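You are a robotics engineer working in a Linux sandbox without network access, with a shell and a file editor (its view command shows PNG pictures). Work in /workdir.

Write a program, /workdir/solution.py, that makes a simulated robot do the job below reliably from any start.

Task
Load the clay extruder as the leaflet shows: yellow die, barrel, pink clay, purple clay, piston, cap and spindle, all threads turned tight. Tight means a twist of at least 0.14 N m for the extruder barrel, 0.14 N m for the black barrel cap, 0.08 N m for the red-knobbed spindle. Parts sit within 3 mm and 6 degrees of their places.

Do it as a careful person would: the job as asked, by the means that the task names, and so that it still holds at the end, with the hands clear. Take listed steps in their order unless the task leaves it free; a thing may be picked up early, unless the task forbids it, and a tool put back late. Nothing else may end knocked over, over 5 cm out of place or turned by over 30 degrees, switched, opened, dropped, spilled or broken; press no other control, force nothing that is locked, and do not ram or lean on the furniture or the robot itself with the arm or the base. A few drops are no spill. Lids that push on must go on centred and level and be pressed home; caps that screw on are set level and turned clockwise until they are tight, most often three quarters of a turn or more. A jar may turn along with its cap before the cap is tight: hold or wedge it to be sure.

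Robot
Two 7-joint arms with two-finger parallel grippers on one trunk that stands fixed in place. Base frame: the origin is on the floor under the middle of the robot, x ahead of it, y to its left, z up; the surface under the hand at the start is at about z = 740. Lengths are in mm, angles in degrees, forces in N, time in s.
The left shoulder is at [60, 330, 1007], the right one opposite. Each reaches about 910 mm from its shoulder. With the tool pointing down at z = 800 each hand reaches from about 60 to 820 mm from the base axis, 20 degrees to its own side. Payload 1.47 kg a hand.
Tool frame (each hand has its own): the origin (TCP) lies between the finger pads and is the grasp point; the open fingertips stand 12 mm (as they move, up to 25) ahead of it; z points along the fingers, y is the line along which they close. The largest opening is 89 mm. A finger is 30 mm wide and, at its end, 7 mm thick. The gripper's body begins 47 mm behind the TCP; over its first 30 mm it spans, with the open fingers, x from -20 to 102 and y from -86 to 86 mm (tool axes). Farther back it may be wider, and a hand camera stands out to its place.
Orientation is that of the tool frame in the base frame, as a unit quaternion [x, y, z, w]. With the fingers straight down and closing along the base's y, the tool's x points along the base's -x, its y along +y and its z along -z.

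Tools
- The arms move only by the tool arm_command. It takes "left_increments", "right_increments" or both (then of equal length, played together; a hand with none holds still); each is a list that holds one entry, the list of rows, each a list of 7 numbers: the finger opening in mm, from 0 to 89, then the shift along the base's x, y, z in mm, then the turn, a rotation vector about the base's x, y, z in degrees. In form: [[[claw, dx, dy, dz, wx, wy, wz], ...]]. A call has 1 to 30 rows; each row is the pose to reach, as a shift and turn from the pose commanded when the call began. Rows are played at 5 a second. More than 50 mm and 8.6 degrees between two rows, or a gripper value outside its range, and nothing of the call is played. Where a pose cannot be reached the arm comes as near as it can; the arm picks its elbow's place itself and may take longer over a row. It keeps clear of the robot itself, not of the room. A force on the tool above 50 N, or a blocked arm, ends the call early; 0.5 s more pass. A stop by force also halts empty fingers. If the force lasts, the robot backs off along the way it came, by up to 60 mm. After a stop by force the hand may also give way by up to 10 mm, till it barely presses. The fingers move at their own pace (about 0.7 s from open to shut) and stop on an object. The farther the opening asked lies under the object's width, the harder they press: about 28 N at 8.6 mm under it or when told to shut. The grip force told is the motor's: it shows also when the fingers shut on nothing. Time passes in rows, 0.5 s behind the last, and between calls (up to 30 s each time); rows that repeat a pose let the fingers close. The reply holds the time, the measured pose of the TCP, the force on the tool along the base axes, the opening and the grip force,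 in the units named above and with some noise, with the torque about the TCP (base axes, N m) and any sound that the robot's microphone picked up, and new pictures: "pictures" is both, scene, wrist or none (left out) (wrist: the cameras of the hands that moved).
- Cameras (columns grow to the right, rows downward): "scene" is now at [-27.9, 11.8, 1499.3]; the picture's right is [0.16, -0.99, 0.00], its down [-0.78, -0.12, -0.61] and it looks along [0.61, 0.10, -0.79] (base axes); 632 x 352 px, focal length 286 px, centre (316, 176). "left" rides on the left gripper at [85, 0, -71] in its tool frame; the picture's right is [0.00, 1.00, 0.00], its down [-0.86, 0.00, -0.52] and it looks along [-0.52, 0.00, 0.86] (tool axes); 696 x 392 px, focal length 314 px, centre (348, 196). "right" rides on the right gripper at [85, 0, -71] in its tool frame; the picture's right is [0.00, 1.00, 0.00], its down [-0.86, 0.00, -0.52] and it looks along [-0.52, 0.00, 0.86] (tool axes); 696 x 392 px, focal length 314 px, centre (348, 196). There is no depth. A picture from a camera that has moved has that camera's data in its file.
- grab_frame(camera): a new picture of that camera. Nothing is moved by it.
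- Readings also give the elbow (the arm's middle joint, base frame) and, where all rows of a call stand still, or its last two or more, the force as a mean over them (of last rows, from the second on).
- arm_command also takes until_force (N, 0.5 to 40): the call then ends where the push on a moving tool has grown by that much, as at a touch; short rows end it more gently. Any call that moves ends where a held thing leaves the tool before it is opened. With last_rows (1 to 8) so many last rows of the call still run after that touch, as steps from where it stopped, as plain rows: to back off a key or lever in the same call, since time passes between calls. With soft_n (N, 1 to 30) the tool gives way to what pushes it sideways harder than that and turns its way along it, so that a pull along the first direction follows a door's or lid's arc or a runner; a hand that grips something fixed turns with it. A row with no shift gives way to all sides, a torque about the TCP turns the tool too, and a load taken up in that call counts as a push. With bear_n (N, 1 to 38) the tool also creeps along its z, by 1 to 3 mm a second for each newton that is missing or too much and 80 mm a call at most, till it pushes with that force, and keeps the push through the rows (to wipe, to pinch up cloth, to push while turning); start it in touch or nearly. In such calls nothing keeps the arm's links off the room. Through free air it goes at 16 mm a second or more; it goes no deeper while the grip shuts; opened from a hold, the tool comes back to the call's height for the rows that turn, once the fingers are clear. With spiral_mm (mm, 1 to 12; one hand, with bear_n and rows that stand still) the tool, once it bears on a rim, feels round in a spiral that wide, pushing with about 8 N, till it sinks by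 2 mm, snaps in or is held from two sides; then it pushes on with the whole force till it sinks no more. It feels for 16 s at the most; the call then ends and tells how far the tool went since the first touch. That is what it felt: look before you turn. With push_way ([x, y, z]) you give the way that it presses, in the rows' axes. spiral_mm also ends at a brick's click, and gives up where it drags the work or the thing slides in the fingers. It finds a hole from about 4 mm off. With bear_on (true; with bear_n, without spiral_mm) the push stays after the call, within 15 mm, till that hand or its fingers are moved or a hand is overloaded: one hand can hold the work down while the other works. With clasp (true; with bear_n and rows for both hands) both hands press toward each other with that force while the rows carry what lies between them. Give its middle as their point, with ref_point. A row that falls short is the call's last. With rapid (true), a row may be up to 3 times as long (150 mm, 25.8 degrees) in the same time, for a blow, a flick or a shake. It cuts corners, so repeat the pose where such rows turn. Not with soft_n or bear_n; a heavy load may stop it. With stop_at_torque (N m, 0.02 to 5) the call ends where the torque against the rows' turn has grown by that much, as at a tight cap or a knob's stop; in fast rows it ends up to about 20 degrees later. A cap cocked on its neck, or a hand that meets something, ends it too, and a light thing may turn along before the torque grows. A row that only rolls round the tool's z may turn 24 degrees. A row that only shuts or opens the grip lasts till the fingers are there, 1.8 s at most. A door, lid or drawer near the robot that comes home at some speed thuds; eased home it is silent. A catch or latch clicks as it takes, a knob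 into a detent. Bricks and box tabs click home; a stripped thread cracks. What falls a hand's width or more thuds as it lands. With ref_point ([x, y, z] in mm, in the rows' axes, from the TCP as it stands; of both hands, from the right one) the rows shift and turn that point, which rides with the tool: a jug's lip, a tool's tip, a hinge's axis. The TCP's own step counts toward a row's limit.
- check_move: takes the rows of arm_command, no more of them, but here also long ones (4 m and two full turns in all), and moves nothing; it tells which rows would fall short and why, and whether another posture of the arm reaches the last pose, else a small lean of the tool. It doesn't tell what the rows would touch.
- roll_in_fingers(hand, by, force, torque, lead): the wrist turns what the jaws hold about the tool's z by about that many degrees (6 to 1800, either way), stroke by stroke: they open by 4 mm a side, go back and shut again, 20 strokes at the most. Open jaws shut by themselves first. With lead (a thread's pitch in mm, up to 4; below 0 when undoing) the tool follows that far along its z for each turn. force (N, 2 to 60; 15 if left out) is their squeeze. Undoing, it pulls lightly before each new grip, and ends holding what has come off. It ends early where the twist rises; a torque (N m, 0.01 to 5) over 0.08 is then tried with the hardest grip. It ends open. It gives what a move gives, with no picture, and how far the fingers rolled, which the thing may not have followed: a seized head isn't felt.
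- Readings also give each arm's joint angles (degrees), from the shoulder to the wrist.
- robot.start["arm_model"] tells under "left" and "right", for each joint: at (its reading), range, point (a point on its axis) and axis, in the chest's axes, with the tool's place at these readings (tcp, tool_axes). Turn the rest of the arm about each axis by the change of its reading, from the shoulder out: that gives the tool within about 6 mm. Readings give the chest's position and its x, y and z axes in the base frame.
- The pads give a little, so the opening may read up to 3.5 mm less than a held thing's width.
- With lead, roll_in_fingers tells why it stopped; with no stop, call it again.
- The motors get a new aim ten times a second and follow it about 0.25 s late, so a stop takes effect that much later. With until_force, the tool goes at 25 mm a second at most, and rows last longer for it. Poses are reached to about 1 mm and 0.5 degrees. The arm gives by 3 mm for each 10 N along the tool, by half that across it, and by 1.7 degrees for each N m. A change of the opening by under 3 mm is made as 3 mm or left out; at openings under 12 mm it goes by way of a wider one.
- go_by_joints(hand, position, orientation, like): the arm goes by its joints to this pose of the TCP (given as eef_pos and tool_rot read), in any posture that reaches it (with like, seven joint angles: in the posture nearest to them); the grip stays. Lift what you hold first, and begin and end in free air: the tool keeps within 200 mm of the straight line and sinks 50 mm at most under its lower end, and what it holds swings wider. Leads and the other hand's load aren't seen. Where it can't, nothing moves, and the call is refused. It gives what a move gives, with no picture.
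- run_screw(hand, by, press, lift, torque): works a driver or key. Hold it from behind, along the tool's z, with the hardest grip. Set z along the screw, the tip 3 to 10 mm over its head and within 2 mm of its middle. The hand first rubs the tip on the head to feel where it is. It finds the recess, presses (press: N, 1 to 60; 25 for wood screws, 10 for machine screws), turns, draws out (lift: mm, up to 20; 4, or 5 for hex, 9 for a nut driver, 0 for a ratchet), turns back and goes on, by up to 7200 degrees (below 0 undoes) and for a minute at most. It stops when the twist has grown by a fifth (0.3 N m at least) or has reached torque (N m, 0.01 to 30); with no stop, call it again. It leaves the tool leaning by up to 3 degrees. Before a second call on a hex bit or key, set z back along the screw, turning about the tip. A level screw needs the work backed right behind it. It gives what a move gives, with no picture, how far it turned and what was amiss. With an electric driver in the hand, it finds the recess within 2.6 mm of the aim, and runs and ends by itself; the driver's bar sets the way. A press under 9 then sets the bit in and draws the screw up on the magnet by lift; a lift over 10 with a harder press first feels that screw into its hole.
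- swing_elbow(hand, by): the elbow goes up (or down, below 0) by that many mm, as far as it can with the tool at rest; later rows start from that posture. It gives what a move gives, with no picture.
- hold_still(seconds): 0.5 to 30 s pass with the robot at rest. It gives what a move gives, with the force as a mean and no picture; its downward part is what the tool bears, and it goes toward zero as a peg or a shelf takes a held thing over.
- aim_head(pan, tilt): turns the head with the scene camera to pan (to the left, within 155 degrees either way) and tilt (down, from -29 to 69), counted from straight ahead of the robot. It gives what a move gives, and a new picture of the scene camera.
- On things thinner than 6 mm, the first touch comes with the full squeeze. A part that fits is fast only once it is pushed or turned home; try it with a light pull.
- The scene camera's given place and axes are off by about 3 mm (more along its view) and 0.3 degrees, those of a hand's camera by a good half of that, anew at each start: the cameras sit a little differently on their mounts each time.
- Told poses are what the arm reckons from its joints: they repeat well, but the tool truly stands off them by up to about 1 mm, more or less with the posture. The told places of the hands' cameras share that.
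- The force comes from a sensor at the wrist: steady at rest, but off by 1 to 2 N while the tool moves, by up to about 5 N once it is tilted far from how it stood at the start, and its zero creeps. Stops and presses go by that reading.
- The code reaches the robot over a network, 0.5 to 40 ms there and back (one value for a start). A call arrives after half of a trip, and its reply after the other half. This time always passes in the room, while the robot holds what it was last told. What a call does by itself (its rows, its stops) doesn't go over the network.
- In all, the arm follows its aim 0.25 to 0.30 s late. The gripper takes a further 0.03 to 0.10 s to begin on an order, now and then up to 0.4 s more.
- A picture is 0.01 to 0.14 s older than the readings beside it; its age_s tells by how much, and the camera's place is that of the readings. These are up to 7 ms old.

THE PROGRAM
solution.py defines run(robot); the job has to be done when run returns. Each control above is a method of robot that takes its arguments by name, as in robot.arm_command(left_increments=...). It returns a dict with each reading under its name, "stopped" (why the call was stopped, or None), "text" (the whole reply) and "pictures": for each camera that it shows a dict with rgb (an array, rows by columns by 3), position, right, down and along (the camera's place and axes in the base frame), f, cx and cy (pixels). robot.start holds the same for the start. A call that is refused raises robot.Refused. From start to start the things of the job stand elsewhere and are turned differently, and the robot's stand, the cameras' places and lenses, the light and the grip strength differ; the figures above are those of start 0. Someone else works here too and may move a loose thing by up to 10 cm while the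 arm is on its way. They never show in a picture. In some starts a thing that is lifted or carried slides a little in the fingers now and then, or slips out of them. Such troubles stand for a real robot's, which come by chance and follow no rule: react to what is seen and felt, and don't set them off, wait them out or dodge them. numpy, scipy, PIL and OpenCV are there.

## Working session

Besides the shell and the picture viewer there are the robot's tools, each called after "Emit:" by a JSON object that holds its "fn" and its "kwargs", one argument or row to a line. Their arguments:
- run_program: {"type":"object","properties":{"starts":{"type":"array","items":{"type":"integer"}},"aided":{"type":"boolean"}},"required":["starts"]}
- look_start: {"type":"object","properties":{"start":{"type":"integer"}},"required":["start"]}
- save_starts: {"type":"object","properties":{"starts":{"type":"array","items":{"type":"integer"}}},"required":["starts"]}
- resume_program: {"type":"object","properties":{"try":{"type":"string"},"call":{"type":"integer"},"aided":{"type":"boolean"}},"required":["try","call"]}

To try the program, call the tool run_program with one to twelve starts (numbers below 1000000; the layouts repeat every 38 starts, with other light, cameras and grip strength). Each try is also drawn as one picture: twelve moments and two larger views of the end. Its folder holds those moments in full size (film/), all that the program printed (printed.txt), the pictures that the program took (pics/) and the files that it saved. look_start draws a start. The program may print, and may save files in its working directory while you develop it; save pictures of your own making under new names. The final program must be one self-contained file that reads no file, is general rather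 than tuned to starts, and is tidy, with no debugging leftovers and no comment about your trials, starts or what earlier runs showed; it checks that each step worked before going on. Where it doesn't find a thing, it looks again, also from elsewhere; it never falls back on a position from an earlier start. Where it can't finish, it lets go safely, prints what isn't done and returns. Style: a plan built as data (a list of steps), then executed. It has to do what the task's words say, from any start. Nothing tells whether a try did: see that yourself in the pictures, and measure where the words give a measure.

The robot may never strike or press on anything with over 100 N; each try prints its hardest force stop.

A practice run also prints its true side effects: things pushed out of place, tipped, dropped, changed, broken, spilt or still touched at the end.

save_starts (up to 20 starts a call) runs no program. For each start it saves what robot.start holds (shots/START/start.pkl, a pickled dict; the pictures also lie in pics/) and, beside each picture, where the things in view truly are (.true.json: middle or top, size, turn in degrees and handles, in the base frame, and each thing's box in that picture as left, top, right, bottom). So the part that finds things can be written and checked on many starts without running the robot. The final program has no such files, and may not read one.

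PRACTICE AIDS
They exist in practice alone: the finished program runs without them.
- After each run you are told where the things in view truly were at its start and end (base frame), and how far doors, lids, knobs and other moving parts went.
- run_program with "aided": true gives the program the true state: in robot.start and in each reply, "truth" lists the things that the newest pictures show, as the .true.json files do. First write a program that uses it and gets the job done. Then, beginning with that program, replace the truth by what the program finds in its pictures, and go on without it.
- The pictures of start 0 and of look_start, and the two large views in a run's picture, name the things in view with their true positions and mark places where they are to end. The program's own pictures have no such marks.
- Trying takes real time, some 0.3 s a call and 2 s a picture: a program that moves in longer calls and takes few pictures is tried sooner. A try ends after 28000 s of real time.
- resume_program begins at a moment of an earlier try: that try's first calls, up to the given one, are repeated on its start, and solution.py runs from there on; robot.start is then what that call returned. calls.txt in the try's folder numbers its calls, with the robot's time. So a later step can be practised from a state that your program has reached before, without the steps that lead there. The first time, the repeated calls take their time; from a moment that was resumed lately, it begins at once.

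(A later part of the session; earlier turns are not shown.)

```bash
cd /workdir && cat src/b3_scene.py src/d_plan.py
```

```text
# --------------------------------------------------------------------- scene

TABLE_HEIGHT = 740.0
BOSS_HEIGHT = TABLE_HEIGHT + 77
FOUND = 0.45
CELL = 2.0
MAP = np.moveaxis(np.mgrid[280:1000:CELL, -660:660:CELL, 757:758], 0, -1)[:, :, 0]


class Overhead:
    """Some views laid over a zone of a level map of the work top."""

    def __init__(self, views, zone=True):
        self.views = views
        self.pixels = [view.project(MAP) for view in views]
        self.seen = [view.shows(MAP) & zone for view in views]

    def mean(self, image_of):
        total = sum(sample(np.float32(image_of(view)), uv) * seen
                    for view, uv, seen in zip(self.views, self.pixels, self.seen))
        return np.float32(total / np.maximum(sum(self.seen), 1))

    def colours(self, pieces):
        return [self.mean(lambda view: view.likeness(piece)) for piece in pieces]

    def matches(self, pieces, maps, attitudes, count):
        """The best (attitude, place) pairs: the footprint is filled on the maps, its surround is not."""
        filled = np.argwhere(maps[0] > 0.3)
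        if not len(filled):
            return []
        pad = int(2 * max(abs(piece.corners).max() for piece in pieces) / CELL)
        window = tuple(map(slice, np.maximum(filled.min(0) - pad, 0), filled.max(0) + pad))
        seen = np.float32(np.any(self.seen, 0))

        def share(image, mask):
            inside, known = (cv2.filter2D(layer[window], -1, np.float32(mask / max(mask.sum(), 1)),
                                          borderType=cv2.BORDER_CONSTANT) for layer in (image, seen))
            return inside / np.maximum(known, 0.6)

        found, best = [], []
        for R in attitudes:
            merits = [share(image, mask) - 0.7 * share(image, band)
                      for image, (mask, band) in zip(maps, footprints(pieces, R))]
            merit = np.mean(merits, 0)
            peaks = (merit == cv2.dilate(merit, np.ones((13, 13)))) & (np.minimum(merit, merits[0]) > 0.2)
            found += [(value, R, place) for value, place in zip(merit[peaks], MAP[window][peaks])]
        key = pieces[0].corners.mean(0)
        for value, R, place in sorted(found, key=lambda item: -item[0]):
            if sum(np.linalg.norm(place + R @ key - spot - axes @ key) < 20 for axes, spot in best) < 2:
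                best.append((R, place))
            if len(best) == count:
                break
        return best


def footprints(pieces, R):
    """For each of the turned pieces, map masks of it as seen from above and of the free band round it."""
    flats = [piece.corners @ R[:2].T / CELL for piece in pieces]
    middle = int(max(abs(flat).max() for flat in flats)) + 5
    masks = np.zeros((len(pieces), 2 * middle + 1, 2 * middle + 1), np.uint8)
    for mask, flat in zip(masks, flats):
        cv2.fillConvexPoly(mask, cv2.convexHull(np.int32((flat[:, ::-1] + middle) * 8)), 1, shift=3)
    free = ~masks.any(0)
    return [(mask, ndimage.binary_dilation(mask, iterations=4) & free) for mask in masks]


def rated_fit(pieces, pose, views, freedom, **options):
    """A fit whose quality also counts how much of the shape, and of its first piece, has the right colours."""
    pose, quality = fit(pieces, pose, views, freedom, **options)
    right = [np.concatenate([view.likeness(piece)[view.cover(pose @ piece.corners) & ~view.hand] for view in views])
             for piece in pieces]
    shares = [pixels.sum() / (0.65 * len(pixels) + 20) for pixels in (right[0], np.concatenate(right))]
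    return pose, quality * min(1.0, *shares)


def best_fit(fits):
    return max(fits, key=lambda pair: pair[1], default=(None, 0.0))


class Scene:
    """The things on the table, and where they were last seen."""

    def __init__(self):
        self.table = Thing("table", [Box("", (-3000, -3000, -100), (3000, 3000, 0))],
                           pose=Pose(Z * TABLE_HEIGHT))
        self.board = Thing("work board", [Box("", (-150, -300, -9), (150, 300, 0))],
                           [Box("", (35, -255, 0), (75, -215, 30))])
        self.leaflet = Thing("leaflet", [Box("steel glare", (0, -210, 0), (2, 210, 286))],
                             [Box("", (0, -210, 0), (150, 210, 286))])
        self.stand = Thing("stand", [Box("blue", (-50, -62, -65.5), (62, 62, -58), ease=1.3),
                                     Drum("steel glare", 16.5, -12, 0, ease=0.3)],
                           [Drum("", 24, -24, -12), Box("", (0, -21, -58), (52, 21, -12))])
        self.parts = {part.name: part for part in (
            Thing("yellow die", [Drum("yellow", 11.9, -5.5, 5.5)], rests=(0, 90)),
            Thing("barrel", [Drum("steel", 14.4, -17.8, 42), Drum("steel", 21.4, -42, -22.4),
                             Drum("steel", 20.4, -22.4, -17.8)], rests=(96, 0, 180)),
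            Thing("pink clay", [Drum("pink", 9.4, -11, 11, ease=1.2)], rests=(0, 90)),
            Thing("purple clay", [Drum("purple", 9.4, -11, 11, ease=1.2)], rests=(0, 90)),
            Thing("piston", [Drum("yellow wood", 9.7, -8, 8)], rests=(0, 90)),
            Thing("cap", [Drum("black", 19.2, -9.5, 9.5)], rests=(0, 90)),
            Thing("spindle", [Drum("red", 17, 20.3, 34, ease=1.6, flats=2.2),
                              Drum("steel black glare", 3.0, -33.5, 15.5)],
                  [Drum("", 7.5, 15.5, 20.3)], rests=(77, 180)),
            Thing("green die", [Drum("green", 11.9, -5.5, 5.5)]),
            Thing("red die", [Drum("red", 11.9, -5.5, 5.5)]))}

    def ground(self, place):
        """The point of the table, the board or the stand's plate that is under a place."""
        heights = [TABLE_HEIGHT]
        for thing in (self.board, self.stand):
            plate, local = thing.pieces[0], thing.pose.inv() @ np.r_[place[:2], 0]
            if (plate.low < local)[:2].all() and (local < plate.high)[:2].all():
                heights.append(thing.pose.p[2] + plate.high[2])
        return np.r_[place[:2], max(heights)]

    def heights(self, place, reach):
        """The heights of the ground round a place."""
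        return {round(self.ground(place + reach * heading(way))[2]) for way in range(0, 360, 45)}

    def find_fixtures(self, views):
        """Find the board, the stand and the leaflet, which all face the robot. Tells if all are known."""
        def find(thing, key, maps, height, lean=0):
            facing = [turn(Z, yaw) for yaw in (-8, -4, 0, 4, 8)]
            pose, quality = best_fit(
                fit(thing.pieces, Pose([*place[:2], height], R @ turn(Y, lean)), views,
                    [10, 20, 0, 0, 0, 4], reaches=(14, 10, 6, 4, 3, 2))
                for R, place in above.matches(key, maps, facing, 4))
            if quality > 0.3:
                thing.pose = pose
            return thing.pose

        above = Overhead(views)
        plate, foot = self.stand.pieces[:1], [Box("steel glare", (0, -210, 0), (30, 210, 0))]
        return (find(self.board, self.board.pieces, [above.mean(View.brownness)], TABLE_HEIGHT + 9)
                and find(self.leaflet, foot, above.colours(foot), TABLE_HEIGHT, lean=22)
                and find(self.stand, plate, Overhead(views, self.zone(15)).colours(plate), BOSS_HEIGHT))

    def zone(self, margin):
        """The part of the map that is within a margin of the board and not hidden by the leaflet."""
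        behind, aside, _ = np.moveaxis(self.leaflet.pose.inv() @ MAP, -1, 0)
        return (self.board.distance(MAP) < margin) & ((behind < 0) | (abs(aside) > 210 + 1.5 * behind))

    def things(self, *but):
        everything = [self.table, self.board, self.leaflet, self.stand, *self.parts.values()]
        return [thing for thing in everything if thing.pose and thing not in but]

    def mount(self, part, height):
        """Count a part as a piece of the extruder from now on."""
        stand, pieces = self.stand, [piece.raised(height) for piece in part.pieces]
        self.stand = Thing(stand.name, stand.pieces + pieces, stand.bulk, pose=stand.pose)
        del self.parts[part.name]

    @property
    def top(self):
        return self.stand.corners[:, 2].max()

    def on_axis(self, height):
        return self.stand.pose.shifted(height * Z)

    def rim(self, radius):
        """A circle round the axis, level with the extruder's top."""
        return self.on_axis(self.top) @ [radius * heading(way) for way in range(0, 360, 20)]

    def bore_shows(self, part, views):
        """Whether the shiny bore mirrors that part's colour rather than that of the part before it."""
        shares = [np.concatenate([view.has(*piece.colours)[view.cover(self.rim(8))] for view in views]).mean()
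                  for piece in (part.pieces[0], self.stand.pieces[-1])]
        return shares[0] > max(0.1, shares[1])

    def find_extruder(self, views, screens):
        """Measure where the extruder stands now: first its plate, then what is on top."""
        for view in views:
            view.screens = screens
        plate, *top = self.stand.pieces
        last = Pose([*self.stand.pose.p[:2], BOSS_HEIGHT], self.stand.pose.R)
        above = Overhead(views, self.zone(15))
        turns = [turn(Z, yaw) @ last.R for yaw in range(-30, 31, 10)]
        guesses = [Pose([*place[:2], BOSS_HEIGHT], R)
                   for R, place in above.matches([plate], above.colours([plate]), turns, 2)]
        pose, quality = best_fit(rated_fit([plate], guess, views, [10, 10, 0, 0, 0, 5])
                                 for guess in [last, *guesses])
        if quality < 0.2:
            raise Failed("the extruder is not where it was")
        self.stand.pose = fit(top, pose, views, [1, 1, 0.2, 0, 0, 0], reaches=(4, 3, 2, 2))[0]

    def settle(self, part, guess, views):
        """Fit a part that is about at the guess: resting on a flat top, or leaning at an edge."""
        def flat_fit(start, **options):
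            return rated_fit(part.pieces, start, views, [8, 8, 0.3, 20 * (not level), 0, 20], axes=axes, **options)

        level = abs(guess.z[2]) > 0.99
        axes = turn(Z, bearing(guess.z))
        fits = [flat_fit(part.resting(np.r_[guess.p[:2], z], guess.R)) for z in self.heights(guess.p, 7)]
        if part.size > 30 and not level:
            fits += [flat_fit(guess.turned(turn(Z, way)), reaches=(16, 12, 8, 6, 4, 3, 2)) for way in (0, 180)]
            pose = best_fit(fits)[0]
            fits += [flat_fit(pose.shifted(5 * way * axes[:, 0]).nudged([0, 0, 0, 0, 0, 20 * way])) for way in (1, -1)]
        pose, quality = best_fit(fits)
        fits = [(pose, quality + 0.04) for pose, quality in fits]
        if quality > 0.12 and len(self.heights(pose.p, part.size + 3)) > 1:
            ways = [25 * heading(way) for way in range(0, 360, 90)] if level else np.outer([-9, 0, 9], axes[:, 1])
            fits += [rated_fit(part.pieces, pose.turned(turn(way, 1)), views, [6, 6, 6, 20, 20, 20]) for way in ways]
        return best_fit((pose, quality - self.doubt(part, pose)) for pose, quality in fits)

    def doubt(self, part, pose):
        """A mark-down for a pose that floats, sinks into something, or leans on nothing."""
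        skin = pose @ part.skin
        gaps = sorted(thing.distance(skin).min() for thing in (self.table, self.board, self.stand))
        leans = 6 < angle(pose.z * np.sign(pose.z[2]), Z) < 60
        return 0.08 * np.sqrt(sum(max(0, abs(gap) - 1.5) for gap in gaps[:1 + leans]))

    def candidates(self, part, above):
        """Fits of a part where it was, and wherever its colours show."""
        maps, guesses = above.colours(part.pieces), []
        for tilt in part.rests:
            ways = range(0, 360 if part.size > 30 else 180, 15) if tilt % 180 else [0]
            attitudes = [turn(Z, way) @ turn(Y, tilt) for way in ways]
            guesses += [part.resting(self.ground(place), R)
                        for R, place in above.matches(part.pieces, maps, attitudes, 4)]
        fits = [self.settle(part, guess, above.views) for guess in guesses]
        if part.pose:
            pose, quality = rated_fit(part.pieces, part.pose, above.views, [4, 4, 4, 6, 6, 6])
            fits.append((pose, quality - self.doubt(part, pose)))
        return fits

    def update(self, views, wanted, margin=150.0, least=FOUND):
        """Look on and round the board for the wanted part, lost ones, and those that the views should show.

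        Of these, a part that is not found counts as lost. Parts of a like colour compete for each spot.
        """
        for view in views:
            face = view.cover(self.leaflet.pose @ self.leaflet.pieces[0].corners)
            view.labels[face & view.has("steel", "glare")] = LABELS.index("paper")
            view.hand |= view.cover(*[thing.pose @ solid.corners
                                      for thing in (self.board, self.stand) for solid in thing.solids[1:]])
            view.labels[view.hand] = LABELS.index("hand")
        due = [part for part in self.parts.values() if part is wanted or not part.pose
               or sum(view.shows(part.pose @ part.corners).all() for view in views) > 1]
        colours = {part.pieces[0].colours[0] for part in due}
        parts = [part for part in self.parts.values() if part.pieces[0].colours[0] in colours]
        others = [part for part in self.parts.values() if part.pose and part not in parts]
        above = Overhead(views, self.zone(margin) & (clearance(MAP, others, 5.0) > 2))
        spots, offers = [], {}
        for row, part in enumerate(parts):
            for pose, quality in self.candidates(part, above):
                middle = pose @ part.pieces[0].corners.mean(0)
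                near = [k for k, spot in enumerate(spots) if np.linalg.norm(spot - middle) < 14]
                key = (row, near[0] if near else len(spots))
                spots += [] if near else [middle]
                stayed = part.pose is not None and np.linalg.norm(part.pose.p - pose.p) < 15
                merit = quality + 0.15 * stayed
                if merit > offers.get(key, (least,))[0]:
                    offers[key] = (merit, pose)
        merits = np.zeros((len(parts), len(spots) + len(parts)))
        for key, (merit, _) in offers.items():
            merits[key] = merit - least
        for key in zip(*linear_sum_assignment(merits, maximize=True)):
            if parts[key[0]] in due:
                parts[key[0]].seen_at(offers.get(key, (0, None))[1])

# ------------------------------------------------------------ choosing grasps

AWKWARD = 300.0


class Goal(NamedTuple):
    """Where a part may be put, turned any way about the vertical."""
    pose: Pose
    cost: float = 0.0
    swing: float = 0.0      # how far the tool must be able to turn clockwise there


class Grasp(NamedTuple):
    cost: float
    arm: Arm
    tool: Pose
    hold: Pose
    width: float
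    opening: float
    direct: bool


@functools.cache
def holds(part):
    """Ways for a part to lie in the fingers, as (cost, width, pitch, its pose in the tool)."""
    found = []
    for piece in part.pieces[:2]:
        width = max(2 * piece.radius, 7.5)
        tip, length = fingertip(width), piece.high - piece.low
        line = np.linspace(piece.low + 0.5, piece.high - 0.5, 80)
        for pitch in range(-165, 181, 15):
            R = tool_axes(0, pitch).T
            for depth, at in itertools.product((5.0, 7.5, 11.0) if pitch % 180 else (8.0,),
                                               np.arange(piece.low - 12, piece.high + 12, length / 12 if pitch % 180 else length / 20)):
                hold = Pose(Z * (tip - depth) - R[:, 2] * at, R)
                x, _, z = (hold @ np.outer(line, Z)).T
                on_pad = line[(abs(x) < 14) & (z < tip - 1) & (z > tip - 28)]
                if len(on_pad) and np.ptp(on_pad) > 3.4:
                    local = hold.inv() @ hand_points(round(width) + 2)
                    if min(solid.distance(local).min() for solid in part.solids) > 0.4:
                        cost = (max(0, 14 - np.ptp(on_pad)) ** 2 + 0.6 * max(0, abs(on_pad.mean()) - 10)
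                                + 2 * (8 - min(depth, 8)))
                        found.append((cost, width, pitch, hold))
    return found


def crowding(tool, openings, things, offsets):
    """A cost for how near the hand comes to the things, at the tool's pose and shifted by the offsets."""
    points = tool @ np.vstack([hand_points(round(opening)) for opening in openings])
    path = (points + np.array(offsets)[:, None]).reshape(-1, 3)
    gap = np.inf
    for batch in (np.r_[points[::23], path[::61]], points, path):
        if gap > -1:
            gap = min(gap, clearance(batch, things, 10.0).min())
    return np.interp(gap, [-1, 0.5, 1.5, 2.5, 5, 10], [600, 150, 34, 18, 6, 0], left=np.inf)


def attitudes(arm, hold, goals):
    """The handiest ways for the arm to bring a part so held to the goals, as (cost, goal, axes), best first."""
    found = []
    for goal in goals:
        ways = []
        for yaw in range(0, 360, 15):
            R = turn(Z, yaw) @ goal.pose.R
            tool = Pose(goal.pose.p, R) @ hold.inv()
            lean = angle(tool.z, -Z)
            if lean <= 100:
                ends = [tool.turned(turn(Z, -by), goal.pose.p) for by in {0, goal.swing}]
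                trespass = 80 * max(0, tool.z[1] * arm.side)
                ways.append((arm.strain(tool.shifted(20 * Z), *ends) + 0.3 * lean + trespass + goal.cost, goal, R))
        found += cheapest(ways)[:6]
    return cheapest(found)


def placing(arm, hold, width, choices, things):
    """The cost of the best of these choices for putting a held part down and drawing back, and the tool's pose."""
    best = np.inf, None
    for cost, goal, R in choices:
        if cost >= best[0]:
            break
        tool = Pose(goal.pose.p, R) @ hold.inv()
        end = tool.turned(turn(Z, -goal.swing), goal.pose.p)
        cost += crowding(end, (width, width + RELEASE), things, np.outer([-15, -30, -45], end.z))
        if goal.swing and np.isfinite(cost):
            cost += crowding(tool, (width,), things, [10 * Z]) / 2
        joints = arm.posture(tool)[0] if cost < best[0] else None
        if joints is not None and arm.forearm_room(joints, things) > 15:
            best = cost, tool
    return best


def resting_goals(scene, part):
    """Places to lay a part down: the clearest spots on the board's near half."""
    spots = scene.board.pose @ np.mgrid[-110:1:20, -220:221:20, 0:1].reshape(3, -1).T
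    free = clearance(spots + 12 * Z, scene.things(part, scene.table, scene.board), 150.0)
    free = np.minimum(free, scene.board.bulk[0].distance(scene.board.pose.inv() @ spots))
    merit = 2 * np.minimum(free, part.size + 60) - 0.1 * np.linalg.norm(spots - scene.stand.pose.p, axis=1)
    goals = []
    for side in (1, -1):
        k = np.argmax(merit - 500 * (side * (spots[:, 1] - scene.stand.pose.p[1]) < 0))
        for rank, tilt in enumerate(part.rests[:2]):
            for sign, drop in itertools.product({1, -1} if tilt else {1}, (0, 3, 6)):
                pose = part.resting(spots[k] + drop * Z, turn(Y, sign * tilt))
                goals.append(Goal(pose, merit.max() - merit[k] + 400 * rank + 12 * drop))
    return goals


def choose_grasp(cell, part, goals, direct, bound=np.inf):
    """The cheapest grasp, under a bound, from which either arm can put the part at one of the goals."""
    things = cell.scene.things(part)
    frame = Pose(part.pose.p, upright_frame(part.pose.z))
    ways, options = {}, []
    for cost, width, pitch, hold in holds(part):
        if pitch not in ways:
            ways[pitch] = approaches(cell, frame, hold, goals)
        for way_cost, arm, R, choices in ways[pitch]:
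            options.append((cost + way_cost, arm, Pose(frame.p, R) @ hold.inv(), width, hold, choices))
    best, placings = None, {}
    for cost, arm, tool, width, hold, choices in cheapest(options):
        if cost >= bound:
            break
        if (tool.p + fingertip(width) * tool.z)[2] - 15 * abs(tool.x[2]) < TABLE_HEIGHT + 1:
            continue
        offsets = [*np.outer([-12, -28, -STAND_OFF], tool.z), 15 * Z, 35 * Z]
        for opening, total in ((width + 16, cost), (width + 7, cost + 12)):
            if total + placings.get((arm, hold), 0) >= bound:
                break
            total += crowding(tool, (width, opening), things, offsets)
            if total < bound and np.isfinite(arm.strain(tool.shifted(offsets[2]), tool, tool.shifted(35 * Z))):
                if (arm, hold) not in placings:
                    placings[arm, hold] = placing(arm, hold, width, choices, things)[0] - choices[0][0]
                if total + placings[arm, hold] < bound:
                    bound = total + placings[arm, hold]
                    best = Grasp(bound, arm, tool, hold, width, opening, direct)
    return best


def approaches(cell, frame, hold, goals):
    """For one pitch of the tool to the part: who can come at it from which side, and at what cost."""
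    found = []
    for arm in cell.arms:
        sides = []
        for roll in range(0, 360, 15):
            R = frame.R @ turn(Z, roll)
            tool = Pose(frame.p, R @ hold.R.T).nudged([0, 0, -15, 0, 0, 0])
            lean, skew = angle(tool.z, -Z), abs(90 - angle(tool.y, Z))
            if lean < 62 and skew < 35:
                sides.append((arm.strain(tool) + 0.3 * lean + skew + cell.whim(), R))
        choices = cheapest(sides) and attitudes(arm, hold, goals)
        if choices:
            found += [(cost + choices[0][0], arm, R, choices) for cost, R in sides]
    return found
```

```bash
cd /workdir && cat src/c_arm.py
```

```text
# ---------------------------------------------------------------------- arms

UPPER_ARM = np.array([52.5, 0, 293.0])
FOREARM = np.array([-77.5, 0, 342.5])
WRIST_TO_TCP = np.array([-76.0, 0, 246.8])
LINK_RADIUS = 58.0
BERTH = 20.0
STRAIGHT_ELBOW = 23.0
OPEN = 89.0
RELEASE = 10.0
STAND_OFF = 45.0
STILL = [np.zeros(6)] * 6
GUARDED = {"stride": 8, "until_force": 8}
FORCES = (4, 8, 12, 17, 22, 28, 34)

# Ways to leave a pose and to come to one: how far back along the tool, whether up to the height
# of the higher end, and how much higher.
DETOURS = [(0, True, 0), (0, True, 30), (0, True, 70), (70, True, 30), (0, True, 120), (70, False, 0),
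           (0, False, 40), (140, False, 0), (70, False, 60), (0, True, 190)]


class Linkage:
    """The kinematics of one arm."""

    def __init__(self, start, name):
        model = start["arm_model"][name]
        self.shoulder = np.add(model["point"][0], start["chest position"])
        self.limits = np.array(model["range"], float)
        self.limits[3, 0] = STRAIGHT_ELBOW
        self.signs = np.where(np.arange(7) % 2, 1, np.sign(model["axis"][0][2]))
        self.side = np.sign(self.shoulder[1])

    def outward(self, point):
        return bearing(np.asarray(point) - self.shoulder)

    def posture(self, pose, near=None):
        """The most comfortable joint angles for a pose and their cost; (None, inf) if out of reach."""
        def about(axis, radians):
            return Rotation.from_rotvec(np.outer(radians, axis))

        roll = np.radians(np.tile(np.arange(-168, 169, 4.0), 2))
        branch = np.repeat([1, -1], len(roll) // 2)
        hand = Rotation.from_matrix(pose.R) * about(Z, np.pi - roll)
        reach = pose.p - hand.apply(WRIST_TO_TCP) - self.shoulder
        a, b = np.linalg.norm(UPPER_ARM), np.linalg.norm(FOREARM)
        bend = ((reach ** 2).sum(1) - a * a - b * b) / (2 * a * b)
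        elbow = np.radians(angle(UPPER_ARM, FOREARM)) + np.arccos(np.clip(bend, -1, 1))
        in_forearm = about(Y, -elbow).apply(UPPER_ARM) + FOREARM
        in_hand = hand.inv().apply(reach)
        cosine = in_forearm[:, 2] / np.hypot(in_hand[:, 0], in_hand[:, 2])
        nod = branch * np.arccos(np.clip(cosine, -1, 1)) - np.arctan2(in_hand[:, 0], in_hand[:, 2])
        across = about(Y, nod).apply(in_hand)
        twist = np.arctan2(0, in_forearm[:, 0]) - np.arctan2(across[:, 1], across[:, 0])
        upper = hand * about(Y, -nod) * about(Z, -twist) * about(Y, -elbow)
        first, rest = upper.as_euler("ZYZ"), np.c_[elbow, twist, nod, roll]
        flipped = first * [1, -1, 1] + [np.pi, 0, np.pi]
        joints = np.degrees(np.r_[np.c_[first, rest], np.c_[flipped, rest]]) * self.signs
        joints = (joints + 180) % 360 - 180
        margin = np.minimum(joints - self.limits[:, 0], self.limits[:, 1] - joints).min(1)
        elbow_drop = np.tile(a - upper.apply(UPPER_ARM)[:, 2], 2)
        cost = (elbow_drop / 5 + 2 * np.maximum(0, 35 - margin) + 0.1 * abs(joints[:, [2, 4]]).sum(1)
                + np.maximum(0, 20 - abs(joints[:, 5])))
        if near is not None:
            cost = cost + abs(joints - near).sum(1)
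        possible = (abs(bend) < 1) & (abs(cosine) < 1) & (reach[:, 2] + self.shoulder[2] > TABLE_HEIGHT + 90)
        cost[~np.tile(possible, 2) | (margin < 10) | (elbow_drop > a)] = np.inf
        best = cost.argmin()
        return (joints[best] if np.isfinite(cost[best]) else None), cost[best]

    def strain(self, first, *others):
        """The cost of holding a pose and of going on from it to the others, with no flip of the wrist."""
        joints, cost = self.posture(first)
        for pose in others:
            then, more = self.posture(pose, joints) if np.isfinite(cost) else (None, np.inf)
            if then is None or abs(then - joints)[3:].max() > 80:
                return np.inf
            cost = max(cost, more - abs(then - joints).sum())
        return cost

    def chain(self, joints):
        """The elbow, the wrist and the tool's pose at these joint angles."""
        q = joints * self.signs
        upper = turn(Z, q[0]) @ turn(Y, q[1]) @ turn(Z, q[2])
        forearm = upper @ turn(Y, q[3])
        hand = forearm @ turn(Z, q[4]) @ turn(Y, q[5])
        elbow = self.shoulder + upper @ UPPER_ARM
        wrist = elbow + forearm @ FOREARM
        return elbow, wrist, Pose(wrist + hand @ WRIST_TO_TCP, hand @ turn(Z, q[6] - 180))

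    def stages(self, first, last, fineness=1):
        """Poses and joint angles on the way between two postures, with the tool on a straight line."""
        here, there, change = self.chain(first)[2], self.chain(last)[2], last - first
        count = int(np.ceil(fineness * max(abs(change[:6]).max() / 40, abs(change[6]) / 120, 0.1)))
        for share in np.arange(1, count) / count:
            like = first + share * change
            pose = self.chain(like)[2]
            straight = Pose(here.p + share * (there.p - here.p), pose.R)
            joints = self.posture(straight, near=like)[0]
            yield (straight, joints) if joints is not None and abs(joints - like).max() < 40 else (pose, like)
        yield there, last

    def raised(self, pose, height):
        """The pose at that height, drawn in toward the shoulder as far as the reach demands."""
        inward = unit((self.shoulder - pose.p) * [1, 1, 0])
        bearable = min(self.strain(pose) + 25, 200)
        for draw in range(0, 240, 30):
            high = Pose([*pose.p[:2], max(height, pose.p[2])], pose.R).shifted(draw * inward)
            if self.strain(high) < bearable:
                return high
        return pose


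class Arm(Linkage):
    """One arm with its gripper and camera. While it holds a part, hold is that part's pose in the tool."""

    def __init__(self, cell, name):
        super().__init__(cell.robot.start, name)
        self.cell, self.name = cell, name
        self.opening, self.aim = OPEN, self.pose
        self.part = self.hold = self.cast = None
        self.idle_force = self.idle_twist = 0.0
        told = cell.robot.start["pictures"][name]
        axes = np.c_[told["right"], told["down"], told["along"]]
        self.mount = self.told_mount = self.pose.inv() @ Pose(told["position"], Rotation.from_matrix(axes).as_matrix())
        self.backdrops = [told["rgb"]] * (self.width > OPEN - 1)
        self.home = Pose(self.shoulder * [1, 1, 0] + [320, 90 * self.side, 1030], tool_axes(0))

    def read(self, what):
        return np.array(self.cell.reading[f"{self.name}_{what}"], float)

    @property
    def pose(self):
        return Pose(self.read("eef_pos"), Rotation.from_quat(self.read("tool_rot")).as_matrix())

    @property
    def width(self):
        return float(self.read("gripper_width"))

    @property
    def other(self):
        return next(arm for arm in self.cell.arms if arm is not self)

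    def gripping(self):
        return self.read("grip_force") > 2.5 and self.width > 2.5

    def hand(self, berth=0.0):
        return Thing("hand", finger_boxes(self.width) + PALM, pose=self.pose, berth=berth)

    def links(self, berth):
        elbow, wrist, _ = self.chain(self.read("joint angles"))
        return [Thing("link", [Drum("", LINK_RADIUS, -40, np.linalg.norm(b - a) + 50)],
                      pose=Pose(a, upright_frame(b - a)), berth=berth)
                for a, b in ((self.shoulder, elbow), (elbow, wrist))]

    def room(self, tool, things, joints=None):
        """The least gap between the things and the hand, what it holds and, given joints, the forearm."""
        points = hand_points(round(self.width))
        if self.part:
            points = np.r_[points, self.hold @ self.part.corners[::3]]
        gap = clearance(tool @ points, things).min()
        return gap if joints is None else min(gap, self.forearm_room(joints, things))

    def forearm_room(self, joints, things):
        elbow, wrist, _ = self.chain(joints)
        return clearance(np.linspace(elbow, wrist, 9), things, 120.0).min() - LINK_RADIUS

    def surroundings(self, berth=BERTH):
        return [*self.cell.scene.things(self.part), self.other.hand(berth), *self.other.links(berth)]

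    def call(self, control, aim=None, **arguments):
        """Run a control, and keep track of the pose that the arm has been told to hold."""
        reply = self.cell.call(control, **arguments)
        held = aim is not None and not reply["stopped"] and abs(aim.way_to(self.pose)).max() < 3
        self.aim = aim if held else self.pose
        if self.part and not self.gripping():
            part, self.part.pose, self.part = self.part, None, None
            raise Failed(f"the {part.name} slipped out of the fingers")
        return reply

    def play(self, steps, **options):
        rows = [[float(self.opening), *map(float, step)] for step in steps]
        yields = options.keys() & {"bear_n", "soft_n", "ref_point"}
        return self.call("arm_command", None if yields else self.aim.moved(steps[-1]),
                         **{f"{self.name}_increments": [rows]}, **options)

    def glide(self, way, stride=40.0, rest=0, **options):
        """A straight move by a shift and a rotation vector. Returns why it stopped early, if it did."""
        way = np.r_[way, np.zeros(6 - len(way))]
        count = max(np.linalg.norm(way[:3]) / stride, np.linalg.norm(way[3:]) / 8, 1)
        count = min(int(np.ceil(count)), 30 - rest)
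        shares = np.r_[np.arange(1, count + 1) / count, np.ones(rest)]
        return self.play(np.outer(shares, way), **options)["stopped"]

    def move(self, pose, stride=40.0, **options):
        """A straight move through free air, which has to arrive."""
        stopped = self.glide(self.aim.way_to(pose), stride, **options)
        miss = self.pose.way_to(pose)
        if stopped or np.linalg.norm(miss[:3]) > 6 or np.linalg.norm(miss[3:]) > 3:
            raise Failed(f"the {self.name} arm did not arrive ({stopped or 'out of reach'})")

    def approach(self, pose, stride=4.0, force=4.0):
        """A slow straight move that ends at a touch. Returns how far short of the pose it ended."""
        self.glide(self.aim.way_to(pose), stride, until_force=force)
        return np.linalg.norm(self.pose.p - pose.p)

    def grip(self, opening):
        self.opening = float(np.clip(opening, 0, OPEN))
        if abs(self.width - self.opening) > 1:
            self.glide([0, 0, 0], rest=4)

    def lift(self, by):
        """Raise the held part; one that is stuck is let go."""
        goal, part = self.aim.shifted(by * Z), self.part
        if self.approach(goal, force=8) > 4 and self.approach(goal, stride=2, force=6) > 4:
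            self.release()
            raise Failed(f"the {part.name} is stuck")

    def release(self):
        """Open the fingers a little and draw them back."""
        if self.part:
            self.part.pose, self.part = self.pose @ self.hold, None
        self.grip(self.width + RELEASE * self.gripping())
        self.approach(self.aim.shifted(-STAND_OFF * self.aim.z), stride=5, force=8)

    def set_down(self):
        """Lower the held part onto whatever is under it, and let go."""
        while self.part and self.approach(self.aim.shifted(-60 * Z), stride=5) < 3:
            pass
        self.release()

    def tare(self):
        """Note what the wrist's sensor reads while the tool hangs free."""
        self.play(STILL[:3])
        self.idle_force, self.idle_twist = self.read("wrist_force")[2], self.read("torque")[2]

    def bear(self, force, steps=STILL, **options):
        self.play(steps, bear_n=float(np.clip(force + self.idle_force, 1, 38)), push_way=[0, 0, -1], **options)

    def push(self, pose, most, **options):
        """Come down to a touch and press ever harder toward the pose. Returns how far short it ends."""
        self.approach(pose.shifted(-Z), stride=2, force=2.5)
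        forces = [force for force in FORCES if force <= most]
        while forces and self.pose.p[2] - pose.p[2] > 0.8:
            self.bear(forces.pop(0), **options)
        short = self.pose.p[2] - pose.p[2]
        if self.read("wrist_force")[2] - self.idle_force > 6:
            self.bear(2)
        return short

    def held_fast(self):
        """Tells whether the held part stays down when the push on it gives way to a light pull."""
        height, push = self.pose.p[2], self.read("wrist_force")[2]
        for _ in range(6):
            self.glide(Z, rest=2)
            if self.pose.p[2] > height + 1:
                return False
            if self.read("wrist_force")[2] < push - 9:
                break
        self.glide(-2 * Z, rest=1)
        return True

    def tighten(self, torque, lead):
        """Screw the gripped part down. Tells whether it then resists a slow turn with that torque."""
        self.bear(4, np.outer(np.arange(1, 21), [0, 0, 0, 0, 0, -8]), stop_at_torque=torque / 2)
        for _ in range(3):
            reply = self.call("roll_in_fingers", hand=self.name, by=900, force=20, torque=torque, lead=lead)
            self.opening = self.width
            if reply["stopped"]:
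                break
        self.tare()
        self.grip(0)
        for _ in range(30):
            self.glide([0, 0, 0, 0, 0, -2], rest=3)
            if self.read("torque")[2] - self.idle_twist >= torque:
                return True
        return False

    def route(self, goal, joints, rise=0, berth=BERTH):
        """The first way out, across and in to the goal that keeps well clear, else the clearest, if any."""
        things, now, routes = self.surroundings(berth), self.read("joint angles"), []
        top, present = max(self.pose.p[2], goal.p[2]), self.room(self.pose, things)
        for back, level, extra in DETOURS:
            up, down = (self.raised(end.shifted(-back * end.z), (top if level else end.p[2]) + extra + rise)
                        for end in (self.pose, goal))
            first = now if np.linalg.norm(up.p - self.pose.p) < 3 else self.posture(up, now)[0]
            last = self.posture(down, joints)[0]
            if first is None or last is None:
                continue
            postures = [first, *[stage for _, stage in self.stages(first, last)]]
            across = min(self.room(self.chain(q)[2], things, q)
                         for a, b in itertools.pairwise(postures) for q in np.linspace(a, b, 9))
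            out, into = (min(self.room(Pose(p, end.R), things) for p in np.linspace(end.p, via.p, 9)[1:])
                         for end, via in ((self.pose, up), (goal, down)))
            routes.append((min(across - 18, 4 * (out - min(present, 2)), 4 * (into - 2), 0), up, last))
            if routes[-1][0] == 0:
                break
        spare, *route = max(routes, key=lambda route: route[0], default=[-np.inf])
        return route if spare > -12 else None

    def travel(self, goal, rise=0):
        """Go to the goal in its best posture; the other arm makes way unless it holds something."""
        if goal is not self.home and not self.other.part:
            self.other.park()
        joints = self.posture(goal)[0]
        if joints is None:
            raise Failed(f"the {self.name} arm does not reach there")
        roomy = self.route(goal, joints, rise)
        route = roomy or self.route(goal, joints, rise, BERTH / 4)
        if not route:
            raise Failed(f"the {self.name} arm has no clear way there")
        up, last = route
        if np.linalg.norm(up.p - self.pose.p) >= 3:
            self.move(up, **{} if roomy else GUARDED)
        try:
            for pose, like in self.stages(self.read("joint angles"), last, 1 + rise // 40):
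                self.call("go_by_joints", pose, hand=self.name, position=pose.p.tolist(),
                          orientation=Rotation.from_matrix(pose.R).as_quat().tolist(), like=like.tolist())
        except Refusal:
            if rise > 60:
                raise
            return self.travel(goal, rise + 40)
        if abs(self.pose.way_to(goal)).max() > 2:
            self.move(goal, **GUARDED)

    def park(self):
        if np.linalg.norm(self.pose.p - self.home.p) > 20:
            self.travel(self.home)

    def look(self):
        """A view from where the hand is. The first ones, over the table, also calibrate the camera."""
        picture = self.play([np.zeros(6)], pictures="wrist")["pictures"][self.name]
        if len(self.backdrops) < 3:
            self.backdrops.append(picture["rgb"])
            self.mount = calibrate({**picture, "rgb": np.max(self.backdrops, 0)}, self.told_mount, self.width)
        view = View(picture, self.pose, self.mount, self.width, self.cast)
        self.cast = view.cast
        return view

    def viewpoint(self, target, distance, camera_side, pitch, aside=0.0):
        """The tool pose that has the target in the clear upper part of the picture."""
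        camera = Pose(R=tool_axes(camera_side, pitch)) @ self.mount
        return Pose(target - camera @ (unit([aside, -0.14, 1]) * distance), tool_axes(camera_side, pitch))

    def view_pair(self, points, pitches, screens):
        """Two views of the points, from the handiest pair of places where no screen hides them.

        Beside a hand that holds something, the arm comes from home and keeps to that way.
        """
        (self if self.other.part else self.other).park()
        self.grip(OPEN)
        middle, things, options = points.mean(0), self.surroundings(), []
        for side, pitch, distance in itertools.product(range(-120, 121, 20), pitches, (205, 250, 310)):
            pair = [self.viewpoint(middle, distance, self.outward(middle) + side, pitch, aside)
                    for aside in (-0.42, 0.42)]
            pair.sort(key=self.strain)
            cost = self.strain(*pair) + distance / 2 + abs(pitch - pitches[0]) / 2 + abs(side) / 10
            if np.isfinite(cost):
                blind = np.mean([hidden(points, pose @ self.mount.p, screens) for pose in pair])
                options.append((cost + 300 * blind + self.cell.whim(), pair))
        for _, pair in cheapest(options):
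            first = self.posture(pair[0])[0]
            second = self.posture(pair[1], first)[0]
            sweep = zip(np.linspace(pair[0].p, pair[1].p, 6), np.linspace(first, second, 6))
            if (abs(second - first).max() < 70 and all(self.room(Pose(p, pair[0].R), things, q) > 22 for p, q in sweep)
                    and self.route(pair[0], first, berth=1.7 * BERTH)):
                self.travel(pair[0])
                views = [self.look()]
                self.glide(self.aim.way_to(pair[1]))
                views.append(self.look())
                if self.other.part:
                    self.move(pair[0])
                return views
        raise Failed(f"the {self.name} hand has no place to look from")
```

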